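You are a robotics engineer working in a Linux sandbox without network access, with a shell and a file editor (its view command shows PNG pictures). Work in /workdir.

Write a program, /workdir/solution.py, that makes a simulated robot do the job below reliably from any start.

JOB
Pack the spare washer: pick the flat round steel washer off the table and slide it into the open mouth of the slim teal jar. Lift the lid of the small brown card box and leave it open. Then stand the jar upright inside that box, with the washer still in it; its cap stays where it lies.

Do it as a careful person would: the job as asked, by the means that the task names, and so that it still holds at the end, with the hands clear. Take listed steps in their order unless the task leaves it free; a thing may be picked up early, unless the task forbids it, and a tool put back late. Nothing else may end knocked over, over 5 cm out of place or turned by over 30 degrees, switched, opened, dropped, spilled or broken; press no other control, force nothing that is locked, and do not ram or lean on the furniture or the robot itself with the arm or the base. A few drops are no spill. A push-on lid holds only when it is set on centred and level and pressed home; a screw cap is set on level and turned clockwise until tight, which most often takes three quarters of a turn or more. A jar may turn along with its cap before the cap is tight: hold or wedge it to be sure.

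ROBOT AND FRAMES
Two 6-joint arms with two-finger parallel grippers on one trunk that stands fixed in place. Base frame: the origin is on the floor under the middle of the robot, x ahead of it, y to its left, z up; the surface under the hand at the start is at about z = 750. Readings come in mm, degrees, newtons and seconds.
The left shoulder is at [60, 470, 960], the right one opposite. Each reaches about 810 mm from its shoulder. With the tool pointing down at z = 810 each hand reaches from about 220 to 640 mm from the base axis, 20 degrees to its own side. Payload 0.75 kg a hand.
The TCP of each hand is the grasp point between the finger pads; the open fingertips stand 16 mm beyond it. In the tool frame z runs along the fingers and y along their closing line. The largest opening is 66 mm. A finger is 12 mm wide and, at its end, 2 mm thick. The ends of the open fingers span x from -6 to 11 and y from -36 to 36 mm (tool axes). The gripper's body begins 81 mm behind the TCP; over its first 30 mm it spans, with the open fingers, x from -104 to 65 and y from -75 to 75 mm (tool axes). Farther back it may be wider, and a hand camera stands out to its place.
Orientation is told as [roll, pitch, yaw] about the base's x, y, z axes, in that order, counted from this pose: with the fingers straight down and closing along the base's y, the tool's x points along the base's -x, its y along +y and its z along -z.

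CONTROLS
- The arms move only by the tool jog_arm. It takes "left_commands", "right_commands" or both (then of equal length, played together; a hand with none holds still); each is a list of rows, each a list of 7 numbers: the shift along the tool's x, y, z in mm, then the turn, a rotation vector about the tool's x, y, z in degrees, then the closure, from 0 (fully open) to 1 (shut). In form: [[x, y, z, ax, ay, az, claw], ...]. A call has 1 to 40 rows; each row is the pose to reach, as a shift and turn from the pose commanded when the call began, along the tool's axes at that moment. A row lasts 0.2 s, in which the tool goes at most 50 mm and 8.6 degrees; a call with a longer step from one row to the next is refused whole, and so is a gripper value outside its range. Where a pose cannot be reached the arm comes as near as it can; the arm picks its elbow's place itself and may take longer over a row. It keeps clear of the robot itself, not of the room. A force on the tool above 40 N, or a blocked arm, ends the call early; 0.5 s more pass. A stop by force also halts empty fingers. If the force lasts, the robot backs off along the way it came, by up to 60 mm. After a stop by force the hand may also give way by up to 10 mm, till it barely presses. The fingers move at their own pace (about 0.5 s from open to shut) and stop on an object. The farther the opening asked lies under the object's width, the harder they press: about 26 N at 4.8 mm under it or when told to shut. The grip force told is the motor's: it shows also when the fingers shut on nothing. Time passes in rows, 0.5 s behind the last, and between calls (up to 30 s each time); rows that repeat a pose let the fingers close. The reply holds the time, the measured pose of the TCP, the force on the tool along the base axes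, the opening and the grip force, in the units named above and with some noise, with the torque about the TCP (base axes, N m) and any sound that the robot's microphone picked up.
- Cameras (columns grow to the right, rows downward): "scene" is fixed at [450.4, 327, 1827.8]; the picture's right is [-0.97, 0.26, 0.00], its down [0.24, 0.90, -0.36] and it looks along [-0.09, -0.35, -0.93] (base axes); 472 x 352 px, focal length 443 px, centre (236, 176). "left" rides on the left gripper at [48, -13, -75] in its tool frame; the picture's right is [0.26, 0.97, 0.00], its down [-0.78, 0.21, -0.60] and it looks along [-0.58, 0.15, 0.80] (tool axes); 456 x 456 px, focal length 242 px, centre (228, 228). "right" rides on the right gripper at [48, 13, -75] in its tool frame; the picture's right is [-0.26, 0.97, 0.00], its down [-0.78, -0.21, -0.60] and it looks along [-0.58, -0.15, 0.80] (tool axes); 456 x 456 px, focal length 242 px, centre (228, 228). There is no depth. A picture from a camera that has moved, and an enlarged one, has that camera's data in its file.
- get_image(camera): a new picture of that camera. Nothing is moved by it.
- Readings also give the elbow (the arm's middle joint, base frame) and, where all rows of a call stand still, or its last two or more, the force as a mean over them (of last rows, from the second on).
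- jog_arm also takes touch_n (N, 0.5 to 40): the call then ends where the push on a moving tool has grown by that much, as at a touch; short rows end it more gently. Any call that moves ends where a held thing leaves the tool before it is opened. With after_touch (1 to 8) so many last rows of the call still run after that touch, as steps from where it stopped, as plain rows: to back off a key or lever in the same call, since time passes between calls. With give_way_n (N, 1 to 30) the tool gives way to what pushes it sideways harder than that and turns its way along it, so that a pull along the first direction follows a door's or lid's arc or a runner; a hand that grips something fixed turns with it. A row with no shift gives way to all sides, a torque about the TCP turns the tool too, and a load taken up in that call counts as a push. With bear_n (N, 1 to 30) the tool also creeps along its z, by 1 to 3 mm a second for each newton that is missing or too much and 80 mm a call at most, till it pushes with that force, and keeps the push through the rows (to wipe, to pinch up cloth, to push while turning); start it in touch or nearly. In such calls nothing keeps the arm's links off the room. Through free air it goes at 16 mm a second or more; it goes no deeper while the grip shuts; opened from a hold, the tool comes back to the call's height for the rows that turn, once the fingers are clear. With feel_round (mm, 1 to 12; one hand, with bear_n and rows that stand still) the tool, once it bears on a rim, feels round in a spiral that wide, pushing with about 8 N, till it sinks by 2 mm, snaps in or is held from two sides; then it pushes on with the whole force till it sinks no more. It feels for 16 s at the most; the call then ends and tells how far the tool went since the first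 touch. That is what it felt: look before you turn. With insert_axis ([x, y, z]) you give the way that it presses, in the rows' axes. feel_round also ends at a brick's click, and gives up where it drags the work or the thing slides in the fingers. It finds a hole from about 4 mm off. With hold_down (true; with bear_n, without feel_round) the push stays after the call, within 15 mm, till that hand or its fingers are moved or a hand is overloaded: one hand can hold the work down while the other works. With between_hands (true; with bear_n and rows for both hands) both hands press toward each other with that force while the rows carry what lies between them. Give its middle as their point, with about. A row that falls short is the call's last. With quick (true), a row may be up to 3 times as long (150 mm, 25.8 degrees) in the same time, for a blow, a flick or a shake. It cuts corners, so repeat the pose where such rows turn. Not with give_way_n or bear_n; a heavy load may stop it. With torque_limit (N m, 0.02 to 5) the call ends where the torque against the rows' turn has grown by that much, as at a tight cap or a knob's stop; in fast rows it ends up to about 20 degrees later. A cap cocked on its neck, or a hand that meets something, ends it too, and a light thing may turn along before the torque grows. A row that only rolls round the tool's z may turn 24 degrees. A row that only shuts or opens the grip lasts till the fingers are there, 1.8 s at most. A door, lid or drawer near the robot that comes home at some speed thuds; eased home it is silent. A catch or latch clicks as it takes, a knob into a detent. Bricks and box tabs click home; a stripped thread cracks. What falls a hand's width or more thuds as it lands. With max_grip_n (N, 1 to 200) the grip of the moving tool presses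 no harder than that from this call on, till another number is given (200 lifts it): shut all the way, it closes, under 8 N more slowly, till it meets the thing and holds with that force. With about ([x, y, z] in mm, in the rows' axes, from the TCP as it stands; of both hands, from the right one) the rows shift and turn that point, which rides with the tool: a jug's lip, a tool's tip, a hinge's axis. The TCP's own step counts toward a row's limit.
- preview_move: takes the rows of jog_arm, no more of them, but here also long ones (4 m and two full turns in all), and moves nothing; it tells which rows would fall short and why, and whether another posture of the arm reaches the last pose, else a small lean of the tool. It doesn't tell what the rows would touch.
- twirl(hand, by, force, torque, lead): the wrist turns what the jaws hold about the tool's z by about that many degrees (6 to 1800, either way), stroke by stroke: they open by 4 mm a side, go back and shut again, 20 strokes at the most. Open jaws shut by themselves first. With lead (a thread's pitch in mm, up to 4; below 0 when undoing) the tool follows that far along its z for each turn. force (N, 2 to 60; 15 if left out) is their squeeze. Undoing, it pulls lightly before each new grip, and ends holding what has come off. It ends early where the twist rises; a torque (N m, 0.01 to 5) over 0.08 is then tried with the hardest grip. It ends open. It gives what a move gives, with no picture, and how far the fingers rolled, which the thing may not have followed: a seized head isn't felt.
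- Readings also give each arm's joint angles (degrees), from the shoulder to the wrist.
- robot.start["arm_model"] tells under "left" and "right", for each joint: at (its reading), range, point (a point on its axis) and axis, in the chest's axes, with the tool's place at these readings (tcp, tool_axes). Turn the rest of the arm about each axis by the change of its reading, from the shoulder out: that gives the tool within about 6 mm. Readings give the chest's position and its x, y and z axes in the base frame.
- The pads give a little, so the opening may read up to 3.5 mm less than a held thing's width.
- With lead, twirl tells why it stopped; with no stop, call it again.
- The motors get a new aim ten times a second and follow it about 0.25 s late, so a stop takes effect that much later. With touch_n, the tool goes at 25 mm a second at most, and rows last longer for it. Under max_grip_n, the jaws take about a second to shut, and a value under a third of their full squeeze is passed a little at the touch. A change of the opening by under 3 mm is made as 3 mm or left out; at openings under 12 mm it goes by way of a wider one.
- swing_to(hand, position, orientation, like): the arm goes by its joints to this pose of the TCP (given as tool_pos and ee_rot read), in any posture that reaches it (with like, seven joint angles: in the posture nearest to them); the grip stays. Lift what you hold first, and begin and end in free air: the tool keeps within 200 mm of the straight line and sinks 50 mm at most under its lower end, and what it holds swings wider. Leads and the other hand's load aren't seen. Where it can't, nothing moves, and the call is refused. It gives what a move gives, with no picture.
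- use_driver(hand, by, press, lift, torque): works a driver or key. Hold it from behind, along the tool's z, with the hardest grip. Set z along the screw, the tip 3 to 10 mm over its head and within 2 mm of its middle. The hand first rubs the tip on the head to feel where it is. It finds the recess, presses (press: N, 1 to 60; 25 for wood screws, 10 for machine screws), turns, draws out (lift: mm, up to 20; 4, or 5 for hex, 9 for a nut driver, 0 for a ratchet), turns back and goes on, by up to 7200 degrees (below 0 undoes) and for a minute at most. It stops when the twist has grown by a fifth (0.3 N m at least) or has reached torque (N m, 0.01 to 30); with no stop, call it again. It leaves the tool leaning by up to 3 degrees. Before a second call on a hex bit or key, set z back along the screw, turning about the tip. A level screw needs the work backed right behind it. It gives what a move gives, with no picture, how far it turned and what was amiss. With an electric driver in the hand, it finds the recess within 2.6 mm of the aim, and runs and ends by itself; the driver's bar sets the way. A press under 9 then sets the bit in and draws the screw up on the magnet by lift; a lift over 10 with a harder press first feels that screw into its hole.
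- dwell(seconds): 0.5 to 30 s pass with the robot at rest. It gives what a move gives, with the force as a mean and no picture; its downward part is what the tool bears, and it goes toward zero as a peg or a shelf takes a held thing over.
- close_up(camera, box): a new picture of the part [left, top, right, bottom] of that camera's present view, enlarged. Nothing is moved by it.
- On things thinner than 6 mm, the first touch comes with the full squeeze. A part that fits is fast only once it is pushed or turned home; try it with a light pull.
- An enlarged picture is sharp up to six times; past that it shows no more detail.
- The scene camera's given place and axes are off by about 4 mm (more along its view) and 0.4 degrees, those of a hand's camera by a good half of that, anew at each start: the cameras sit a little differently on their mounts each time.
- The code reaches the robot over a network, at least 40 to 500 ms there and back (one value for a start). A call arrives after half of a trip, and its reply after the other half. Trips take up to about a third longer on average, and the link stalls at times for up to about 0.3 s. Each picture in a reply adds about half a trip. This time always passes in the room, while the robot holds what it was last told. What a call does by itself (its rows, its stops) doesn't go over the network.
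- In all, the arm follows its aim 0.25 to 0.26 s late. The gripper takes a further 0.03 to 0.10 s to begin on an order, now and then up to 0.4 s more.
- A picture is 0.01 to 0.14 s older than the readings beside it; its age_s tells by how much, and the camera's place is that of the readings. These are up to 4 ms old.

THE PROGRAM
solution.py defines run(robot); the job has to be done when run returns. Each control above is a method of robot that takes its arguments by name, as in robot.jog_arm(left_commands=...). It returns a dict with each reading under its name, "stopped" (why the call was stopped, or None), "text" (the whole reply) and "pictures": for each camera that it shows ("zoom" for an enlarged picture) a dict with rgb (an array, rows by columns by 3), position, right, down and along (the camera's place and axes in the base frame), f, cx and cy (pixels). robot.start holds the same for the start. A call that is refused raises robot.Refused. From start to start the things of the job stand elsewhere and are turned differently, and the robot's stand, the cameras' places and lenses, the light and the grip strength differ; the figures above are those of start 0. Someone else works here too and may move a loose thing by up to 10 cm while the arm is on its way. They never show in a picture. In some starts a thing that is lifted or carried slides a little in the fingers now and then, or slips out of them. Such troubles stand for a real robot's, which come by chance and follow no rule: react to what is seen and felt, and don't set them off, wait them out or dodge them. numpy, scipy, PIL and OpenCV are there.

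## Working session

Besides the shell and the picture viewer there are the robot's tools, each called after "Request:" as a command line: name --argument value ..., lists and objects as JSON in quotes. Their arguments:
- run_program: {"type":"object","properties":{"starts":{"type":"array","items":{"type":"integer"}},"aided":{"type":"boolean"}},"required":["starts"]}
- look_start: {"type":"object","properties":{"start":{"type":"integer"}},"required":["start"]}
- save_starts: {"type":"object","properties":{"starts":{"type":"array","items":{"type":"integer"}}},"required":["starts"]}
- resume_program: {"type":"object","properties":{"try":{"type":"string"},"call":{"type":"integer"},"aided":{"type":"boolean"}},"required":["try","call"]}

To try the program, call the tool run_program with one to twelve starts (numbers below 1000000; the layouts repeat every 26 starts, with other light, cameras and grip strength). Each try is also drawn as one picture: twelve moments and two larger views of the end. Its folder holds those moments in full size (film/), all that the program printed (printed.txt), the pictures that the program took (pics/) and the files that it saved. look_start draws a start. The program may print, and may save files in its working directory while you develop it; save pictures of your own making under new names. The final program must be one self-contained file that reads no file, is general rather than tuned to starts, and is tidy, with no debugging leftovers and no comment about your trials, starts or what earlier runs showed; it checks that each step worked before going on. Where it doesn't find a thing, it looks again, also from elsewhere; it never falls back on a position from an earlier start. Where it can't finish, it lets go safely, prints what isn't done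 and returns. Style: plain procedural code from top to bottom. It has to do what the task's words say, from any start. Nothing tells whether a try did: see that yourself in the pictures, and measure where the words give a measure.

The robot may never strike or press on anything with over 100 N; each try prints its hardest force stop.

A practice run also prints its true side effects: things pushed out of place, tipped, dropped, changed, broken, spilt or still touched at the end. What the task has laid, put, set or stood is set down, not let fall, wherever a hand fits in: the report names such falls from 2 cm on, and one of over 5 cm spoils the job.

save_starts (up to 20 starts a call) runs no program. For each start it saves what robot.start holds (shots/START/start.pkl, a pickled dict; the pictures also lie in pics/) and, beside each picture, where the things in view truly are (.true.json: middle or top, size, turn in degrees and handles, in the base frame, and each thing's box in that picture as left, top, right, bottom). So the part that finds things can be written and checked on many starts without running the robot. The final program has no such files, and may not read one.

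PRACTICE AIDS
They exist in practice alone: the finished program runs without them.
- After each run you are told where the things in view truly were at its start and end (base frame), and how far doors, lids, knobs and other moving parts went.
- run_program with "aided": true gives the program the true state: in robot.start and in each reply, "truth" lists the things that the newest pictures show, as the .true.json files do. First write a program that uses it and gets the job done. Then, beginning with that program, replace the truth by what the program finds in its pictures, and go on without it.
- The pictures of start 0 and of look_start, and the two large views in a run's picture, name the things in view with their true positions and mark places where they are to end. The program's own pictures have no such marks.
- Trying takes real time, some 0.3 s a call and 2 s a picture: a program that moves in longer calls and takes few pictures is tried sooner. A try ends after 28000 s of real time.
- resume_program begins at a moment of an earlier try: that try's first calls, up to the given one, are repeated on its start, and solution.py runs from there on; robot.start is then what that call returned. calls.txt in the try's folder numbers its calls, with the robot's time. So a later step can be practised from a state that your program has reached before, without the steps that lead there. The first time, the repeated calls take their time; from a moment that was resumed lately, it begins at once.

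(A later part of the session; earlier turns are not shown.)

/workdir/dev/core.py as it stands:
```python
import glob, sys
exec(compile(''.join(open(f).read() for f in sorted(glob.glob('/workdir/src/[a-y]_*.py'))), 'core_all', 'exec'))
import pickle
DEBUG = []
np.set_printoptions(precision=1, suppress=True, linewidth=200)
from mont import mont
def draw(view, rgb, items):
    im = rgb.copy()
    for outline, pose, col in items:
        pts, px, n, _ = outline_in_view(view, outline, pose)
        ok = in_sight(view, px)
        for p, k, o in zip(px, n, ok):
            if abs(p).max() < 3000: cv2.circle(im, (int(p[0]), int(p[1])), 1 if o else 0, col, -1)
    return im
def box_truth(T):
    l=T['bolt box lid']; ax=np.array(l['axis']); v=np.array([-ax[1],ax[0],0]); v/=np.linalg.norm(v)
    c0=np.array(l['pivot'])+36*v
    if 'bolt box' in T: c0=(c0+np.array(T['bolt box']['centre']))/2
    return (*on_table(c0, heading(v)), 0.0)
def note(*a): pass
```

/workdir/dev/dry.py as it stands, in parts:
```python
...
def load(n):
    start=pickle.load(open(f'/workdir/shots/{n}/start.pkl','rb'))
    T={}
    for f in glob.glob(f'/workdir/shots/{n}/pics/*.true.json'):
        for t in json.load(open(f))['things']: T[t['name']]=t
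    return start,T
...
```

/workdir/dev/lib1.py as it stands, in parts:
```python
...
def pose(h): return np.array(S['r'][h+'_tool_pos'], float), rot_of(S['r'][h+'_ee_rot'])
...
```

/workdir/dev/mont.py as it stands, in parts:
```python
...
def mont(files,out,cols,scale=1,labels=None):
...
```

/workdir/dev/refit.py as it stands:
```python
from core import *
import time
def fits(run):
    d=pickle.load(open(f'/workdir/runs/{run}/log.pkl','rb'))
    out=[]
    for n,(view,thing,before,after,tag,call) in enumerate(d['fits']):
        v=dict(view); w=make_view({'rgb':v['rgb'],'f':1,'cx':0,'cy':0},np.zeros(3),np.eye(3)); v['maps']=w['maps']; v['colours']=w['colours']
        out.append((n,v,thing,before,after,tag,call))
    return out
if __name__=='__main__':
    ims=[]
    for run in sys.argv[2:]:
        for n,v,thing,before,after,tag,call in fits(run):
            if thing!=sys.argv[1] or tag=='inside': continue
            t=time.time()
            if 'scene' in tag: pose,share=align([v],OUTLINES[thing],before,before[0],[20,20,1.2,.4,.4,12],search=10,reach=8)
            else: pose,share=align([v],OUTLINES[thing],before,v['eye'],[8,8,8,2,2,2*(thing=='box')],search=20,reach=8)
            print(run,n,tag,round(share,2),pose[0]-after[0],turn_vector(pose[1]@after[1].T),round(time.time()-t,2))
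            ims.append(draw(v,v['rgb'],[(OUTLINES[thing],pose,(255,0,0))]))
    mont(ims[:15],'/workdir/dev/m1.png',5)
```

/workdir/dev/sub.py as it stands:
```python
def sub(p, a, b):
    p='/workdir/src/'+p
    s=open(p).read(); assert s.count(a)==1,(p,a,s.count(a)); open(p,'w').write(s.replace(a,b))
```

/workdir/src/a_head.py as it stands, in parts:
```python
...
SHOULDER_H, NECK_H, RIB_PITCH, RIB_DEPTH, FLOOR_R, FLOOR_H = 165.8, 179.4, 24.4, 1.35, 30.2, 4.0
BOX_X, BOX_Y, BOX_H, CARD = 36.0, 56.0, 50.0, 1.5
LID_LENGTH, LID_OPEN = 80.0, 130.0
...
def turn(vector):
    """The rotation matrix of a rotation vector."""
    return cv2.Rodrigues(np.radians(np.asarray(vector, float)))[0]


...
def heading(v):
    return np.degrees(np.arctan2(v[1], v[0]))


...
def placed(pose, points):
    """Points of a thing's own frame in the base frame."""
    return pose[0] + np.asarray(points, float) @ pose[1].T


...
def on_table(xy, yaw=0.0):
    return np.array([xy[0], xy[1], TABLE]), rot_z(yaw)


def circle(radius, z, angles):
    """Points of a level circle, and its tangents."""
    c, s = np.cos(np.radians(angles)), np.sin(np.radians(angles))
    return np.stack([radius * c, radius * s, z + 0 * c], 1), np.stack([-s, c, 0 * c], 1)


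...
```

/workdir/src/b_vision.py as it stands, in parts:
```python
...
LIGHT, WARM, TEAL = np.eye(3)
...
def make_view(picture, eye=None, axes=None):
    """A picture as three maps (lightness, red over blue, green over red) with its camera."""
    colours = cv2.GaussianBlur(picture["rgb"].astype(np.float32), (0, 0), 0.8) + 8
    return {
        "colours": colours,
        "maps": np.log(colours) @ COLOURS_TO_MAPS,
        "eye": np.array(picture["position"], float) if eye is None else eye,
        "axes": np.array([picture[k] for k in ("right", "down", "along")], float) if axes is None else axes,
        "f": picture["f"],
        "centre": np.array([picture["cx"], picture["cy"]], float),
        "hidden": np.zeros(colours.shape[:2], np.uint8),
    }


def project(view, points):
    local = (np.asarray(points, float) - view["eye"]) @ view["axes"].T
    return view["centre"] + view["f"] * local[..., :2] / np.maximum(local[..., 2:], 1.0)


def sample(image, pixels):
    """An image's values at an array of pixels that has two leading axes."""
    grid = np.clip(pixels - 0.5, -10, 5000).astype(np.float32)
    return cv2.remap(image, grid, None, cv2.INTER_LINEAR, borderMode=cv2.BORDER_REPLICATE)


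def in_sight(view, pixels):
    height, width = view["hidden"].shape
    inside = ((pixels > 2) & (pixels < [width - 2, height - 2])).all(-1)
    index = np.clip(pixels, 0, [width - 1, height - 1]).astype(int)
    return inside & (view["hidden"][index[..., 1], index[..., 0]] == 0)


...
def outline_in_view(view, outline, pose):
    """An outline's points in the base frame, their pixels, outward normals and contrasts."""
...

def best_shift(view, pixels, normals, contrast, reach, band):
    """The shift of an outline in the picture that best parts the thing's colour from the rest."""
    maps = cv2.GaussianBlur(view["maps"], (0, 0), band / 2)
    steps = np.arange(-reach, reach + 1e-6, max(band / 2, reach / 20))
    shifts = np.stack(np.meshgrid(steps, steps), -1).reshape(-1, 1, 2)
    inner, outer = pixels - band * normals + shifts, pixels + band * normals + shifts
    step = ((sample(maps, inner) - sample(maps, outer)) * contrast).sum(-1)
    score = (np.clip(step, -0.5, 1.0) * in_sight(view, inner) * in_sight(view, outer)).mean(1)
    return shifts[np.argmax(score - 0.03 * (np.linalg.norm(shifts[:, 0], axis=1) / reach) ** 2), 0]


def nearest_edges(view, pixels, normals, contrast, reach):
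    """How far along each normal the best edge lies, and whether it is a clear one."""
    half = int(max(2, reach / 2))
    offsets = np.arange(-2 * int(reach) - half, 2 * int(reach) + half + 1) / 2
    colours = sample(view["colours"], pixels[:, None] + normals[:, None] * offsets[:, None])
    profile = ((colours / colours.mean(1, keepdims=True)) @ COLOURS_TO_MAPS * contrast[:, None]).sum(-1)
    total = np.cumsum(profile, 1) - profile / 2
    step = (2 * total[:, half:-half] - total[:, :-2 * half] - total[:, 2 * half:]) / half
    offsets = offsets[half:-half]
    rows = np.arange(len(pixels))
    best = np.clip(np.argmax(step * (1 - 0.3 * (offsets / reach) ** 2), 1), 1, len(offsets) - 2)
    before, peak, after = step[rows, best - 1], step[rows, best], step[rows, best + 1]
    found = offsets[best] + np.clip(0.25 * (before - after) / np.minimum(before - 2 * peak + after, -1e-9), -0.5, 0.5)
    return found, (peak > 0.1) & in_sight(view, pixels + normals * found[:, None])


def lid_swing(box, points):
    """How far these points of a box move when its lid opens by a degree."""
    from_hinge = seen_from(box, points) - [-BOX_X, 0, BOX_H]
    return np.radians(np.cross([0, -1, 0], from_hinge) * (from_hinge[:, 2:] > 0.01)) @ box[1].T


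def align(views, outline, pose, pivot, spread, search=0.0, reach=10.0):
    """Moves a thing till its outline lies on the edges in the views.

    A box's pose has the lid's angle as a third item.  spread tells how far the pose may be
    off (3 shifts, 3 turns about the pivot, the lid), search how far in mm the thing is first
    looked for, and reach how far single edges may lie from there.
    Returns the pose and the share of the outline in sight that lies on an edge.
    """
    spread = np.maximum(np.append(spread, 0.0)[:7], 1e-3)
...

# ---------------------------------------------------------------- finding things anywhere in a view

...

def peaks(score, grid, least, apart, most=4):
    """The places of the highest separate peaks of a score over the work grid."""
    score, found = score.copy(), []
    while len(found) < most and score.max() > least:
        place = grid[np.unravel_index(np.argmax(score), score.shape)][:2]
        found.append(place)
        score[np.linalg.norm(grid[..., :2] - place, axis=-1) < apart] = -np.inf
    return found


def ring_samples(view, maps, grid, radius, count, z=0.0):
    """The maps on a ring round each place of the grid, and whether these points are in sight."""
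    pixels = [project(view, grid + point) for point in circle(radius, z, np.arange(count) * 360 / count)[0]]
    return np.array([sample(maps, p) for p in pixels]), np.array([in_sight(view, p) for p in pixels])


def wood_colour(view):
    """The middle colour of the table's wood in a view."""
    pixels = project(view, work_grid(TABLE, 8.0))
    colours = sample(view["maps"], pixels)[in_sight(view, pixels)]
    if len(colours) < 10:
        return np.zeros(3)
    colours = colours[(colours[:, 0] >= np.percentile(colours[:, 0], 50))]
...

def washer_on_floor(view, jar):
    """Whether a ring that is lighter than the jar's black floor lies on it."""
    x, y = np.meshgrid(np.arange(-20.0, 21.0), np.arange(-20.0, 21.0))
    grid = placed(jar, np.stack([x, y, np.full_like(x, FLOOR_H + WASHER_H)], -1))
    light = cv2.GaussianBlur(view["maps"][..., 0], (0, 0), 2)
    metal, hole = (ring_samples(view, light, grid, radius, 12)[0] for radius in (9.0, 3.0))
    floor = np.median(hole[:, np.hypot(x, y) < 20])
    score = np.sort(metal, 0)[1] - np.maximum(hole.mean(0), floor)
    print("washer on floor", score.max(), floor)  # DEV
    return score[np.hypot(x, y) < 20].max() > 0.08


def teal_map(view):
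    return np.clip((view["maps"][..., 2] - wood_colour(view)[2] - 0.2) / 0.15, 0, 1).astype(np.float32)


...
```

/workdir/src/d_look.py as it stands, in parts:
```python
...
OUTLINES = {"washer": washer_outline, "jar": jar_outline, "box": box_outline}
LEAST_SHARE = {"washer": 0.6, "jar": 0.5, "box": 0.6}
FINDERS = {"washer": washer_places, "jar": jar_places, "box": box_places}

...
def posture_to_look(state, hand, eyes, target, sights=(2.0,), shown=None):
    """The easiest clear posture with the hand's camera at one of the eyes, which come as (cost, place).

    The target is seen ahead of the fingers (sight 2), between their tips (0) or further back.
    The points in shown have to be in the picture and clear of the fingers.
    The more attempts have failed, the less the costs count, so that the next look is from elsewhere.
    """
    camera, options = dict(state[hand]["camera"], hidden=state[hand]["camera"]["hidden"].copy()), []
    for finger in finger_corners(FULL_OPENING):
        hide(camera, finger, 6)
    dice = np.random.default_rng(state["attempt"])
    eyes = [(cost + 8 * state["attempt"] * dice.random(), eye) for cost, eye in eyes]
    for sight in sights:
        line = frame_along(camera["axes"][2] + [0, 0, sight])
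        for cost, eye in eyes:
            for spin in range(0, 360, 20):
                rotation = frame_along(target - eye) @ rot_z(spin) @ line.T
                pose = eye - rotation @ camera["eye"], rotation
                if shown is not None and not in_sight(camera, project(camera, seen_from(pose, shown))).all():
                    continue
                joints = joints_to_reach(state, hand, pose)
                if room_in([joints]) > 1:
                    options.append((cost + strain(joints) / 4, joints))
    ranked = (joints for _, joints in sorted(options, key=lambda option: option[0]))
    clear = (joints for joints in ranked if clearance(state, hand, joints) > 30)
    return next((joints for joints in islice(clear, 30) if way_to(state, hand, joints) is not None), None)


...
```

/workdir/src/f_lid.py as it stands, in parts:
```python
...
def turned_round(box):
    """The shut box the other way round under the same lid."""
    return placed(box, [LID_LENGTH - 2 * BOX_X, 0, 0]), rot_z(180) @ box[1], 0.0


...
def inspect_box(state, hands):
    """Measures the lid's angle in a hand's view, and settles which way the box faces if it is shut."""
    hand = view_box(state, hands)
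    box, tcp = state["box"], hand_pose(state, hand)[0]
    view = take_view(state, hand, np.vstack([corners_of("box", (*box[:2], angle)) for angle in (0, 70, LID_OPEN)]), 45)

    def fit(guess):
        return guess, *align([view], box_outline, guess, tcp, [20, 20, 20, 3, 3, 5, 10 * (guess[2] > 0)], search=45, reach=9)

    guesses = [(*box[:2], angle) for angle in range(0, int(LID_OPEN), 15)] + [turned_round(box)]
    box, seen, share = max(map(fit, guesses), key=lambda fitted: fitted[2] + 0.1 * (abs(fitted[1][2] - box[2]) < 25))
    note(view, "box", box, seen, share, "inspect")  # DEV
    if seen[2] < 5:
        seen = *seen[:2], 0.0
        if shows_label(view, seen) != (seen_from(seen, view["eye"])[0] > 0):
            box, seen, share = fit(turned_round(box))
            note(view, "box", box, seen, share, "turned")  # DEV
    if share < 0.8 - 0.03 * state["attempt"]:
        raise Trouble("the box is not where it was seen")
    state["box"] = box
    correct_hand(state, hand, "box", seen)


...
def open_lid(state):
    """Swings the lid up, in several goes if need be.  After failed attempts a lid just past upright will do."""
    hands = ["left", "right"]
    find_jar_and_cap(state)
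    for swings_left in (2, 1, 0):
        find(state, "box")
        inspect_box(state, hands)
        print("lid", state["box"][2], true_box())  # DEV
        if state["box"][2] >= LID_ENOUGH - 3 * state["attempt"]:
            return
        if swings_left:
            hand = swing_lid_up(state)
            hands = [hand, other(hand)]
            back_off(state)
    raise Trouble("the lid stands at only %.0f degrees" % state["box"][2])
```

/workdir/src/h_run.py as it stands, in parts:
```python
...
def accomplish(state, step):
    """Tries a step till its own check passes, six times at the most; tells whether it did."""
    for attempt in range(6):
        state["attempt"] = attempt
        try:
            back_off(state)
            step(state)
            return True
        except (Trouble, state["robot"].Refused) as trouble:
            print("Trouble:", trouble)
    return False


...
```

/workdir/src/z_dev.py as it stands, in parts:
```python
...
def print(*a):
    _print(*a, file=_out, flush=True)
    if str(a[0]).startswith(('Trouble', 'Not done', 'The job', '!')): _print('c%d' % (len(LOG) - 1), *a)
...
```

```bash
cd /workdir/dev; cat sub.py; python3 - <<'EOF'
from sub import sub
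sub('a_head.py','''    """A picture as three maps (lightness, red over blue, green over red) with its camera."""
    colours = cv2.GaussianBlur(picture["rgb"].astype(np.float32), (0, 0), 0.8) + 8
''','''    """A picture as three maps (lightness, red over blue, green over red) with its camera.

    Where bright light has clipped the red, that is guessed from green and blue.
    """
    red, green, blue = np.moveaxis(picture["rgb"].astype(np.float32) + 8, -1, 0)
    red = np.where(red > 258, np.maximum(red, green ** 2 / blue), red)
    colours = cv2.GaussianBlur(np.dstack([red, green, blue]), (0, 0), 0.8)
''')
s=open('/workdir/src/b_vision.py').read()
a=s.index('def best_shift'); b=s.index('def nearest_edges')
s=s[:a]+'''def peaks(score, grid, least, apart, most=4):
    """The places of the highest separate peaks of a score over a grid."""
    score, found = score.copy(), []
    while len(found) < most and score.max() > least:
        place = grid[np.unravel_index(np.argmax(score), score.shape)][:2]
        found.append(place)
        score[np.linalg.norm(grid[..., :2] - place, axis=-1) < apart] = -np.inf
    return found


def likely_shifts(view, pixels, normals, contrast, reach, band):
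    """The shifts of an outline in the picture that best part the thing's colour from the rest."""
    maps = cv2.GaussianBlur(view["maps"], (0, 0), band / 2)
    steps = np.arange(-reach, reach + 1e-6, max(band / 2, reach / 20))
    shifts = np.stack(np.meshgrid(steps, steps), -1).reshape(-1, 1, 2)
    inner, outer = pixels - band * normals + shifts, pixels + band * normals + shifts
    step = ((sample(maps, inner) - sample(maps, outer)) * contrast).sum(-1)
    score = (np.clip(step, -0.5, 1.0) * in_sight(view, inner) * in_sight(view, outer)).mean(1)
    return peaks(score - 0.03 * (np.linalg.norm(shifts[:, 0], axis=1) / reach) ** 2, shifts[:, 0], -1, 3 * band)


'''+s[b:]
a=s.index('def align'); b=s.index('# ---------------------------------------------------------------- finding things anywhere')
s=s[:a]+'''def pixels_per_mm(view, points):
    return view["f"] / np.percentile(np.linalg.norm(points - view["eye"], axis=1), 35)


def fit_edges(view, outline, pose, pivot, spread, shift, reach):
    """Moves a thing so that its outline shifts in the picture, and on till that lies on the edges there."""
    spread = np.maximum(np.append(spread, 0.0)[:7], 1e-3)
    change, fitted = np.zeros(7), pose
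    for stage, part in enumerate((1.0, 1.0, 0.6, 0.36, 0.22, 0.14, 0.14)):
        points, pixels, normals, contrast = outline_in_view(view, outline, fitted)
        window, visible = max(2.5, part * reach * pixels_per_mm(view, points)), in_sight(view, pixels)
        if stage == 0:
            misses, clear = normals @ shift, np.ones(len(points), bool)
        else:
            misses, clear = nearest_edges(view, pixels, normals, contrast, window)
            clear &= visible
        slope = np.stack([((project(view, points + 0.01 * axis) - pixels) * normals).sum(1) * 100 for axis in np.eye(3)], 1)
        lines = np.column_stack([slope, np.radians(np.cross(points - pivot - change[:3], slope)),
                                 (lid_swing(fitted, points) * slope).sum(1)])
        step = np.zeros(7)
        for softness in (1.0, 0.5, 0.3, 0.2, 0.2):
            weights = clear / ((softness * window) ** 2 + (misses - lines @ step) ** 2) / 8
            step = np.linalg.solve((lines.T * weights) @ lines + np.diag(spread ** -2),
                                   (lines.T * weights) @ misses - change / spread ** 2)
        change += step
        rotation = turn(change[3:6])
        fitted = (pivot + change[:3] + rotation @ (pose[0] - pivot), rotation @ pose[1],
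                  *[round(lid_angle + change[6], 1) for lid_angle in pose[2:]])
    return fitted, (clear & (abs(misses - lines @ step) < 0.55 * window)).sum() / max(visible.sum(), 0.4 * len(visible))


def align(view, outline, pose, pivot, spread, search, reach, tries=4):
    """Finds the pose near a given one in which a thing's outline lies on the edges in a view.

    spread tells how far the pose may be off (3 shifts, 3 turns about the pivot, the lid), search
    how far in mm the thing is looked for, and reach how far single edges may lie from there.
    Returns the pose and the share of the outline in sight that lies on an edge.
    """
    points, *edges = outline_in_view(view, outline, pose)
    scale, best = pixels_per_mm(view, points), (pose, -1.0)
    for shift in likely_shifts(view, *edges, search * scale, max(1.5, reach * scale / 2))[:tries]:
        if best[1] < 0.85:
            fitted = fit_edges(view, outline, pose, pivot, spread, shift, reach)
            best = fitted if fitted[1] > best[1] + 0.08 else best
    return best


def hollow_doubt(view, box):
    """How much a dark hollow in the place of the lid speaks against a box being shut."""
    top = [[[x, y, BOX_H] for y in range(-48, 49, 4)] for x in range(-28, 29, 4)]
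    around = [circle(2 * BOX_Y, 0.0, np.arange(0, 360, 5.0))[0]]
    top, around = (sample(view["maps"], project(view, placed(box, part))) @ LIGHT for part in (top, around))
    return np.clip(np.percentile(around, 70) - np.percentile(top, 10) - 0.65, 0, 0.3) * (box[2] < 10)


'''+s[b:]
a=s.rindex('def peaks'); b=s.index('def ring_samples')
s=s[:a]+s[b:]
a=s.index('def washer_on_floor'); b=s.index('def teal_map')
s=s[:a]+'''def washer_on_floor(view, jar):
    """Whether something narrow and light, flat or on edge, shows on the jar's black floor."""
    x, y = np.meshgrid(np.arange(-28.0, 28.5, 0.5), np.arange(-28.0, 28.5, 0.5))
    light = sample(view["maps"], project(view, placed(jar, np.stack([x, y, np.full_like(x, FLOOR_H)], -1))))[..., 0]
    on_floor = np.hypot(x, y) < 28
    light = cv2.GaussianBlur(np.where(on_floor, light, np.median(light[on_floor])), (0, 0), 1.0)
    area = 0.25 * (cv2.morphologyEx(light, cv2.MORPH_TOPHAT, np.ones((31, 31)))[on_floor] > 0.35).sum()
    print("washer on floor", area)  # DEV
    return 30 < area < 500


'''+s[b:]
open('/workdir/src/b_vision.py','w').write(s)
import re
for f in ('c_arm','d_look','f_lid','g_jar'):
    p=f'/workdir/src/{f}.py'; t=open(p).read(); t=re.sub(r'align\(\[(\w+)\]',r'align(\1',t); open(p,'w').write(t)
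EOF
grep -n "align(" /workdir/src/*.py
cat > t_in2.py <<'EOF'
from core import *
for run,n,v,jar in pickle.load(open('inside.pkl','rb')):
    v.update({k:make_view({'rgb':v['rgb'],'f':1,'cx':0,'cy':0},np.zeros(3),np.eye(3))[k] for k in ('maps','colours')})
    print(run,n,end=' '); washer_on_floor(v,jar)
    # empty floor: paint the washer over with the mirrored floor
    x, y = np.meshgrid(np.arange(-28.0, 28.5, 0.5), np.arange(-28.0, 28.5, 0.5))
    light = sample(v["maps"], project(v, placed(jar, np.stack([x, y, np.full_like(x, FLOOR_H)], -1))))[..., 0]
    on=np.hypot(x,y)<28
    light = cv2.GaussianBlur(np.where(on, light, np.median(light[on])), (0, 0), 1.0)
    th=cv2.morphologyEx(light, cv2.MORPH_TOPHAT, np.ones((31, 31)))*on
    m=(th>0.35).astype(np.uint8); k,lab,st,_=cv2.connectedComponentsWithStats(m); big=lab==1+np.argmax(st[1:,4])
    rest=cv2.dilate(big.astype(np.uint8),np.ones((9,9)))==0
    print('      metal %.2f rest max %.2f'%(np.median(th[big]),th[rest].max()))
EOF
python3 t_in2.py | paste - -
```

```text
def sub(p, a, b):
    p='/workdir/src/'+p
    s=open(p).read(); assert s.count(a)==1,(p,a,s.count(a)); open(p,'w').write(s.replace(a,b))
/workdir/src/b_vision.py:193:def align(views, outline, pose, pivot, spread, search=0.0, reach=10.0):
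/workdir/src/d_look.py:64:    fingers, share = align([view], finger_outline, (np.zeros(3), np.eye(3)), camera["eye"],
/workdir/src/d_look.py:101:    seen, share = align([view], OUTLINES[thing], known, tcp, spread, search=doubt, reach=3 if thing == "washer" else 8)
/workdir/src/d_look.py:188:            pose, share = align([view], OUTLINES[thing], guess, guess[0], [20, 20, 3 * tilt, tilt, tilt, 12, 8 * any(guess[2:])],
/workdir/src/f_lid.py:41:        return guess, *align([view], box_outline, guess, tcp, [20, 20, 20, 3, 3, 5, 10 * (guess[2] > 0)], search=45, reach=9)
/workdir/src/g_jar.py:146:    seen_box, share = align([box_view], box_outline, box, tcp, [doubt / 2] * 3 + [tilt, tilt, 2 * tilt, 2], doubt, 8)
/workdir/src/g_jar.py:153:    seen_jar, share = align([view], jar_outline, guess, placed(guess, [0, 0, JAR_H]),
012_start10 18 washer on floor 0.8430555 3.521657	      metal 0.89 rest max 0.63
015_start10 13 washer on floor 0.83535504 3.503551	      metal 0.90 rest max 0.20
/015_start3 12 washer on floor 0.838254 3.471559	      metal 0.87 rest max 0.22
018_start10 11 washer on floor 0.83115983 3.497137	      metal 0.89 rest max 0.20
018_start12 12 washer on floor 0.79011846 3.4251556	      metal 0.89 rest max 0.23
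/018_start3 11 washer on floor 0.83838964 3.3790946	      metal 0.86 rest max 0.21
/018_start4 11 washer on floor 0.90664005 3.5596614	      metal 0.95 rest max 0.38
022_start52 16 washer on floor 0.8869481 3.5471644	      metal 0.96 rest max 0.27
022_start53 16 washer on floor 0.8594737 3.4404206	      metal 0.90 rest max 0.25
022_start54 11 washer on floor 0.8334489 3.6537964	      metal 0.85 rest max 0.30
022_start56 11 washer on floor 0.8884313 3.6139207	      metal 0.91 rest max 0.29
022_start57 11 washer on floor 0.93008375 3.3753748	      metal 0.99 rest max 0.30
022_start59 13 washer on floor 0.8091738 3.8894353	      metal 0.86 rest max 0.33
022_start60 11 washer on floor 0.9938805 3.2235122	      metal 1.00 rest max 0.25
022_start61 13 washer on floor 0.81294227 3.528675	      metal 0.86 rest max 0.29
022_start63 11 washer on floor 0.85651946 3.4667554	      metal 0.89 rest max 0.22
022_start65 11 washer on floor 0.8744581 3.473287	      metal 0.90 rest max 0.34
022_start66 23 washer on floor 0.8925955 3.6383493	      metal 0.92 rest max 0.36
022_start67 17 washer on floor 0.8513918 3.592404	      metal 0.90 rest max 0.27
030_start55 12 washer on floor 0.63603044 3.7535737	      metal 0.72 rest max 0.25
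030_start58 38 washer on floor 0.8486316 3.6332867	      metal 0.96 rest max 0.24
030_start62 15 washer on floor 0.86747336 3.602543	      metal 0.92 rest max 0.28
030_start64 11 washer on floor 0.8480129 3.4224756	      metal 0.89 rest max 0.25
030_start65 11 washer on floor -0.03720045 3.6773438	      metal 0.44 rest max 0.29
030_start65 15 washer on floor -0.04665804 3.5933676	      metal 0.45 rest max 0.29
030_start66 15 washer on floor 0.92790055 3.6073418	      metal 0.94 rest max 0.36
030_start67 11 washer on floor 0.9026623 3.5679417	      metal 0.93 rest max 0.28
030_start68 12 washer on floor 0.8674331 3.7589111	      metal 0.92 rest max 0.26
030_start69 12 washer on floor 0.89180636 3.6229143	      metal 0.93 rest max 0.37
030_start70 11 washer on floor 0.9469409 3.3574333	      metal 0.97 rest max 0.24
030_start71 15 washer on floor 0.8164103 3.7273781	      metal 0.90 rest max 0.24
030_start72 11 washer on floor 0.83635163 3.6865134	      metal 0.90 rest max 0.27Traceback (most recent call last):
  File "<stdin>", line 2, in <module>
  File "/workdir/dev/sub.py", line 3, in sub
    s=open(p).read(); assert s.count(a)==1,(p,a,s.count(a)); open(p,'w').write(s.replace(a,b))
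                             ^^^^^^^^^^^^^
AssertionError: ('/workdir/src/a_head.py', '    """A picture as three maps (lightness, red over blue, green over red) with its camera."""\n    colours = cv2.GaussianBlur(picture["rgb"].astype(np.float32), (0, 0), 0.8) + 8\n', 0)
```

```bash
cd /workdir/dev; python3 - <<'EOF'
from sub import sub
sub('b_vision.py','''    """A picture as three maps (lightness, red over blue, green over red) with its camera."""
    colours = cv2.GaussianBlur(picture["rgb"].astype(np.float32), (0, 0), 0.8) + 8
''','''    """A picture as three maps (lightness, red over blue, green over red) with its camera.

    Where bright light has clipped the red, that is guessed from green and blue.
    """
    red, green, blue = np.moveaxis(picture["rgb"].astype(np.float32) + 8, -1, 0)
    red = np.where(red > 258, np.maximum(red, green ** 2 / blue), red)
    colours = cv2.GaussianBlur(np.dstack([red, green, blue]), (0, 0), 0.8)
''')
s=open('/workdir/src/b_vision.py').read()
a=s.index('def best_shift'); b=s.index('def nearest_edges')
s=s[:a]+'''def peaks(score, grid, least, apart, most=4):
    """The places of the highest separate peaks of a score over a grid."""
    score, found = score.copy(), []
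    while len(found) < most and score.max() > least:
        place = grid[np.unravel_index(np.argmax(score), score.shape)][:2]
        found.append(place)
        score[np.linalg.norm(grid[..., :2] - place, axis=-1) < apart] = -np.inf
    return found


def likely_shifts(view, pixels, normals, contrast, reach, band):
    """The shifts of an outline in the picture that best part the thing's colour from the rest."""
    maps = cv2.GaussianBlur(view["maps"], (0, 0), band / 2)
    steps = np.arange(-reach, reach + 1e-6, max(band / 2, reach / 20))
    shifts = np.stack(np.meshgrid(steps, steps), -1).reshape(-1, 1, 2)
    inner, outer = pixels - band * normals + shifts, pixels + band * normals + shifts
    step = ((sample(maps, inner) - sample(maps, outer)) * contrast).sum(-1)
    score = (np.clip(step, -0.5, 1.0) * in_sight(view, inner) * in_sight(view, outer)).mean(1)
    return peaks(score - 0.03 * (np.linalg.norm(shifts[:, 0], axis=1) / reach) ** 2, shifts[:, 0], -1, 3 * band)


'''+s[b:]
a=s.index('def align'); b=s.index('# ---------------------------------------------------------------- finding things anywhere')
s=s[:a]+'''def pixels_per_mm(view, points):
    return view["f"] / np.percentile(np.linalg.norm(points - view["eye"], axis=1), 35)


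def fit_edges(view, outline, pose, pivot, spread, shift, reach):
    """Moves a thing so that its outline shifts in the picture, and on till that lies on the edges there."""
    spread = np.maximum(np.append(spread, 0.0)[:7], 1e-3)
    change, fitted = np.zeros(7), pose
    for stage, part in enumerate((1.0, 1.0, 0.6, 0.36, 0.22, 0.14, 0.14)):
        points, pixels, normals, contrast = outline_in_view(view, outline, fitted)
        window, visible = max(2.5, part * reach * pixels_per_mm(view, points)), in_sight(view, pixels)
        if stage == 0:
            misses, clear = normals @ shift, np.ones(len(points), bool)
        else:
            misses, clear = nearest_edges(view, pixels, normals, contrast, window)
            clear &= visible
        slope = np.stack([((project(view, points + 0.01 * axis) - pixels) * normals).sum(1) * 100 for axis in np.eye(3)], 1)
        lines = np.column_stack([slope, np.radians(np.cross(points - pivot - change[:3], slope)),
                                 (lid_swing(fitted, points) * slope).sum(1)])
        step = np.zeros(7)
        for softness in (1.0, 0.5, 0.3, 0.2, 0.2):
            weights = clear / ((softness * window) ** 2 + (misses - lines @ step) ** 2) / 8
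            step = np.linalg.solve((lines.T * weights) @ lines + np.diag(spread ** -2),
                                   (lines.T * weights) @ misses - change / spread ** 2)
        change += step
        rotation = turn(change[3:6])
        fitted = (pivot + change[:3] + rotation @ (pose[0] - pivot), rotation @ pose[1],
                  *[round(lid_angle + change[6], 1) for lid_angle in pose[2:]])
    return fitted, (clear & (abs(misses - lines @ step) < 0.55 * window)).sum() / max(visible.sum(), 0.4 * len(visible))


def align(view, outline, pose, pivot, spread, search, reach, tries=4):
    """Finds the pose near a given one in which a thing's outline lies on the edges in a view.

    spread tells how far the pose may be off (3 shifts, 3 turns about the pivot, the lid), search
    how far in mm the thing is looked for, and reach how far single edges may lie from there.
    Returns the pose and the share of the outline in sight that lies on an edge.
    """
    points, *edges = outline_in_view(view, outline, pose)
    scale, best = pixels_per_mm(view, points), (pose, -1.0)
    for shift in likely_shifts(view, *edges, search * scale, max(1.5, reach * scale / 2))[:tries]:
        if best[1] < 0.85:
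            fitted = fit_edges(view, outline, pose, pivot, spread, shift, reach)
            best = fitted if fitted[1] > best[1] + 0.08 else best
    return best


def hollow_doubt(view, box):
    """How much a dark hollow in the place of the lid speaks against a box being shut."""
    top = [[[x, y, BOX_H] for y in range(-48, 49, 4)] for x in range(-28, 29, 4)]
    around = [circle(2 * BOX_Y, 0.0, np.arange(0, 360, 5.0))[0]]
    top, around = (sample(view["maps"], project(view, placed(box, part))) @ LIGHT for part in (top, around))
    return np.clip(np.percentile(around, 70) - np.percentile(top, 10) - 0.65, 0, 0.3) * (box[2] < 10)


'''+s[b:]
a=s.rindex('def peaks'); b=s.index('def ring_samples')
s=s[:a]+s[b:]
a=s.index('def washer_on_floor'); b=s.index('def teal_map')
s=s[:a]+'''def washer_on_floor(view, jar):
    """Whether something narrow and light, flat or on edge, shows on the jar's black floor."""
    x, y = np.meshgrid(np.arange(-28.0, 28.5, 0.5), np.arange(-28.0, 28.5, 0.5))
    pixels = project(view, placed(jar, np.stack([x, y, np.full_like(x, FLOOR_H)], -1)))
    green, on_floor = np.log(sample(view["colours"], pixels)[..., 1]), np.hypot(x, y) < 28
    green = cv2.GaussianBlur(np.where(on_floor, green, np.median(green[on_floor])), (0, 0), 1.0)
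    area = 0.25 * (cv2.morphologyEx(green, cv2.MORPH_TOPHAT, np.ones((31, 31)))[on_floor] > 0.5).sum()
    print("washer on floor", area)  # DEV
    return 30 < area < 500


'''+s[b:]
open('/workdir/src/b_vision.py','w').write(s)
import re
for f in ('c_arm','d_look','f_lid','g_jar'):
    p=f'/workdir/src/{f}.py'; t=open(p).read(); t=re.sub(r'align\(\[(\w+)\]',r'align(\1',t); open(p,'w').write(t)
EOF
sed -i 's/light = sample(v\["maps"\], project(v, placed(jar, np.stack(\[x, y, np.full_like(x, FLOOR_H)\], -1))))\[..., 0\]/light = np.log(sample(v["colours"], project(v, placed(jar, np.stack([x, y, np.full_like(x, FLOOR_H)], -1))))[..., 1])/; s/th>0.35/th>0.5/; s/rest max %.2f.%(np.median(th\[big\]),th\[rest\].max())/rest max %.2f area %.0f'"'"'%(np.median(th[big]),th[rest].max(),.25*(th[rest]>.5).sum())/' t_in2.py
python3 t_in2.py | paste - -
```

```text
012_start10 18 washer on floor 350.0	      metal 0.97 rest max 0.59 area 4
015_start10 13 washer on floor 347.25	      metal 0.96 rest max 0.19 area 0
/015_start3 12 washer on floor 347.25	      metal 0.93 rest max 0.18 area 0
018_start10 11 washer on floor 345.0	      metal 0.96 rest max 0.21 area 0
018_start12 12 washer on floor 347.75	      metal 0.91 rest max 0.19 area 0
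/018_start3 11 washer on floor 348.25	      metal 0.93 rest max 0.20 area 0
/018_start4 11 washer on floor 349.25	      metal 1.02 rest max 0.25 area 0
022_start52 16 washer on floor 354.25	      metal 1.05 rest max 0.24 area 0
022_start53 16 washer on floor 343.75	      metal 0.95 rest max 0.20 area 0
022_start54 11 washer on floor 345.5	      metal 0.93 rest max 0.22 area 0
022_start56 11 washer on floor 344.75	      metal 0.97 rest max 0.23 area 0
022_start57 11 washer on floor 349.75	      metal 1.03 rest max 0.26 area 0
022_start59 13 washer on floor 341.5	      metal 0.89 rest max 0.25 area 0
022_start60 11 washer on floor 358.75	      metal 1.04 rest max 0.25 area 0
022_start61 13 washer on floor 343.0	      metal 0.89 rest max 0.26 area 0
022_start63 11 washer on floor 351.25	      metal 0.98 rest max 0.20 area 0
022_start65 11 washer on floor 340.75	      metal 0.93 rest max 0.26 area 0
022_start66 23 washer on floor 345.75	      metal 0.98 rest max 0.31 area 0
022_start67 17 washer on floor 342.0	      metal 0.95 rest max 0.21 area 0
030_start55 12 washer on floor 320.5	      metal 0.78 rest max 0.28 area 0
030_start58 38 washer on floor 355.0	      metal 1.01 rest max 0.17 area 0
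030_start62 15 washer on floor 339.0	      metal 0.97 rest max 0.20 area 0
030_start64 11 washer on floor 347.5	      metal 0.94 rest max 0.21 area 0
030_start65 11 washer on floor 172.75	      metal 0.75 rest max 0.22 area 0
030_start65 15 washer on floor 173.75	      metal 0.75 rest max 0.23 area 0
030_start66 15 washer on floor 348.25	      metal 1.00 rest max 0.30 area 0
030_start67 11 washer on floor 342.0	      metal 0.97 rest max 0.21 area 0
030_start68 12 washer on floor 345.25	      metal 0.99 rest max 0.19 area 0
030_start69 12 washer on floor 347.5	      metal 0.96 rest max 0.32 area 0
030_start70 11 washer on floor 343.5	      metal 1.00 rest max 0.23 area 0
030_start71 15 washer on floor 341.75	      metal 0.95 rest max 0.16 area 0
030_start72 11 washer on floor 347.75	      metal 0.95 rest max 0.21 area 0
```

```bash
cd /workdir/dev; python3 - <<'EOF'
from sub import sub
sub('d_look.py','''            pose, share = align(view, OUTLINES[thing], guess, guess[0], [20, 20, 3 * tilt, tilt, tilt, 12, 8 * any(guess[2:])],
                                search=30 if is_box else 10, reach=3 if thing == "washer" else 8)
            if share - doubt > best_score:
                best, best_score = (*on_table(pose[0], heading(pose[1][:, 0])), *guess[2:]), share - doubt
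''','''            spread = [20, 20, 3 * tilt, tilt, tilt, 12, 8 * any(guess[2:])]
            pose, share = align(view, OUTLINES[thing], guess, guess[0], spread, 30 if is_box else 10, EDGE_REACH[thing], 1)
            score = share - doubt - (hollow_doubt(view, pose) if is_box else 0)
            if score > best_score:
                best, best_score = (*on_table(pose[0], heading(pose[1][:, 0])), *guess[2:]), score
''')
sub('d_look.py','''FINDERS = {''','''EDGE_REACH = {"washer": 3.0, "jar": 8.0, "box": 8.0}
FINDERS = {''')
sub('d_look.py','''search=doubt, reach=3 if thing == "washer" else 8)''','''doubt, EDGE_REACH[thing])''')
sub('d_look.py','''    camera, options = dict(state[hand]["camera"], hidden=state[hand]["camera"]["hidden"].copy()), []
''','''    camera, options = dict(state[hand]["camera"], hidden=np.pad(state[hand]["camera"]["hidden"][15:-15, 15:-15], 15, constant_values=1)), []
''')
sub('f_lid.py','''    def fit(guess):
        return guess, *align(view, box_outline, guess, tcp, [20, 20, 20, 3, 3, 5, 10 * (guess[2] > 0)], search=45, reach=9)

    guesses = [(*box[:2], angle) for angle in range(0, int(LID_OPEN), 15)] + [turned_round(box)]
    box, seen, share = max(map(fit, guesses), key=lambda fitted: fitted[2] + 0.1 * (abs(fitted[1][2] - box[2]) < 25))
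''','''    def fit(guess):
        return guess, *align(view, box_outline, guess, tcp, [20, 20, 20, 3, 3, 5, 10 * (guess[2] > 0)], 45, 9, tries=2)

    def evidence(fitted):
        """The outline's points on edges less those off them, and a little for agreeing with the view from above."""
        _, pose, on_edges = fitted
        count = in_sight(view, outline_in_view(view, box_outline, pose)[1]).sum()
        return count * (2 * (on_edges - hollow_doubt(view, pose)) - 1) + 20 * (abs(pose[2] - box[2]) < 25)

    guesses = [(*box[:2], angle) for angle in range(0, int(LID_OPEN), 15)] + [turned_round(box)]
    box, seen, share = max(map(fit, guesses), key=evidence)
''')
sub('f_lid.py','share < 0.8 - 0.03 * state["attempt"]','share < 0.78 - 0.02 * state["attempt"]')
sub('f_lid.py','LID_ENOUGH - 3 * state["attempt"]','LID_ENOUGH - 2 * state["attempt"]')
sub('h_run.py','six times at the most','eight times at the most')
sub('h_run.py','for attempt in range(6):','for attempt in range(8):')
EOF
cat > t_re.py <<'EOF'
from core import *
from refit import fits
ims=[]; import time
for run in sorted(glob.glob('/workdir/runs/02[23]*')+glob.glob('/workdir/runs/030*')):
    D=pickle.load(open(run+'/log.pkl','rb')); cnt=0
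    for n,v,thing,before,after,tag,call in fits(run.split('/')[-1])[:75]:
        if not (tag.startswith('fix') or tag=='watch'): continue
        tcp=v['eye']+80*v['axes'][2]
        first=np.linalg.norm(after[0]-before[0])>6 or tag=='watch'
        doubt=22+0.1*np.linalg.norm(before[0]-tcp) if first else 10
        tilt=3. if first else 1.5
        sp=[doubt/2]*3+[tilt,tilt,tilt*(thing=='box'),2.*(thing=='box' and before[2]>0)]
        p1,s1=align(v,OUTLINES[thing],before,tcp,sp,doubt,EDGE_REACH[thing],1)
        p4,s4=(p1,s1) if s1>=.85 else align(v,OUTLINES[thing],before,tcp,sp,doubt,EDGE_REACH[thing],4)
        cnt+=1
        if s4!=s1 or s4<0.7:
            print(len(ims),run[-11:],n,tag,thing,'%.2f -> %.2f'%(s1,s4),p4[0]-p1[0],flush=True)
            ims.append(cv2.resize(draw(v,v['rgb'],[(OUTLINES[thing],p1,(0,0,255)),(OUTLINES[thing],p4,(255,0,0))]),(300,300),interpolation=cv2.INTER_AREA))
mont(ims[:30],'/workdir/dev/m1.png',6)
EOF
timeout 570 python3 t_re.py
```

```text
0 022_start52 5 fix right washer 0.00 -> 0.00 [0. 0. 0.]
1 022_start53 5 fix right washer 0.00 -> 0.00 [0. 0. 0.]
2 022_start53 57 watch jar 0.64 -> 0.80 [ -1.1  -2.5 -23.2]
3 022_start54 39 watch jar 0.65 -> 0.97 [  0.5   0.3 -23.8]
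4 022_start61 42 watch jar 0.47 -> 0.92 [  0.8  -0.6 -15. ]
5 022_start63 29 watch box 0.79 -> 1.00 [ 9.   3.6 -4.2]
6 022_start63 40 watch jar 0.50 -> 0.89 [  0.   -1.2 -17.6]
7 022_start67 29 watch box 0.70 -> 0.70 [0. 0. 0.]
8 022_start67 31 watch box 0.66 -> 0.66 [0. 0. 0.]
9 022_start67 33 watch box 0.57 -> 0.57 [0. 0. 0.]
10 030_start55 10 fix left jar 0.60 -> 0.74 [  6.4 -12.1  -2.6]
11 030_start58 60 watch jar 0.61 -> 0.71 [-0.4  1.3 23. ]
12 030_start62 4 fix right washer 0.00 -> 0.00 [0. 0. 0.]
13 030_start62 42 watch jar 0.72 -> 0.93 [ 0.5  0.8 -0.6]
14 030_start62 56 watch jar 0.67 -> 0.67 [0. 0. 0.]
15 030_start66 4 fix right washer 0.00 -> 0.00 [0. 0. 0.]
16 030_start67 25 watch box 0.68 -> 0.88 [-11.1 -12.2 -22.5]
17 030_start67 33 watch box 0.66 -> 0.93 [-11.5 -11.9 -21.6]
18 030_start67 42 watch box 0.67 -> 0.85 [-11.7 -12.4 -21.5]
19 030_start67 44 watch box 0.63 -> 0.89 [-13.5 -15.1 -19.3]
20 030_start67 51 watch box 0.69 -> 0.93 [-11.7 -12.1 -21.7]
21 030_start67 73 watch jar 0.61 -> 0.93 [ -0.2   1.3 -22.5]
22 030_start68 39 watch jar 0.83 -> 0.95 [ 0.6  3.3 -1.8]
23 030_start68 41 watch jar 0.67 -> 0.90 [  0.2   0.1 -23.3]
24 030_start68 43 watch jar 0.69 -> 0.95 [ -0.3   0.4 -20.7]
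25 030_start69 37 watch jar 0.70 -> 0.70 [0. 0. 0.]
26 030_start69 39 watch jar 0.44 -> 0.60 [ 4.8  2.8 22.3]
27 030_start70 25 fix left jar 0.66 -> 0.66 [0. 0. 0.]
28 030_start70 37 watch jar 0.67 -> 0.67 [0. 0. 0.]
29 030_start70 39 watch jar 0.60 -> 0.60 [0. 0. 0.]
30 030_start71 4 fix right washer 0.05 -> 0.05 [0. 0. 0.]
31 030_start71 31 watch jar 0.61 -> 0.99 [-1.7 -3.8  9.6]
32 030_start71 71 watch jar 0.62 -> 0.62 [0. 0. 0.]
33 030_start71 73 watch jar 0.67 -> 0.67 [0. 0. 0.]
34 030_start72 38 watch jar 0.62 -> 0.62 [0. 0. 0.]
```

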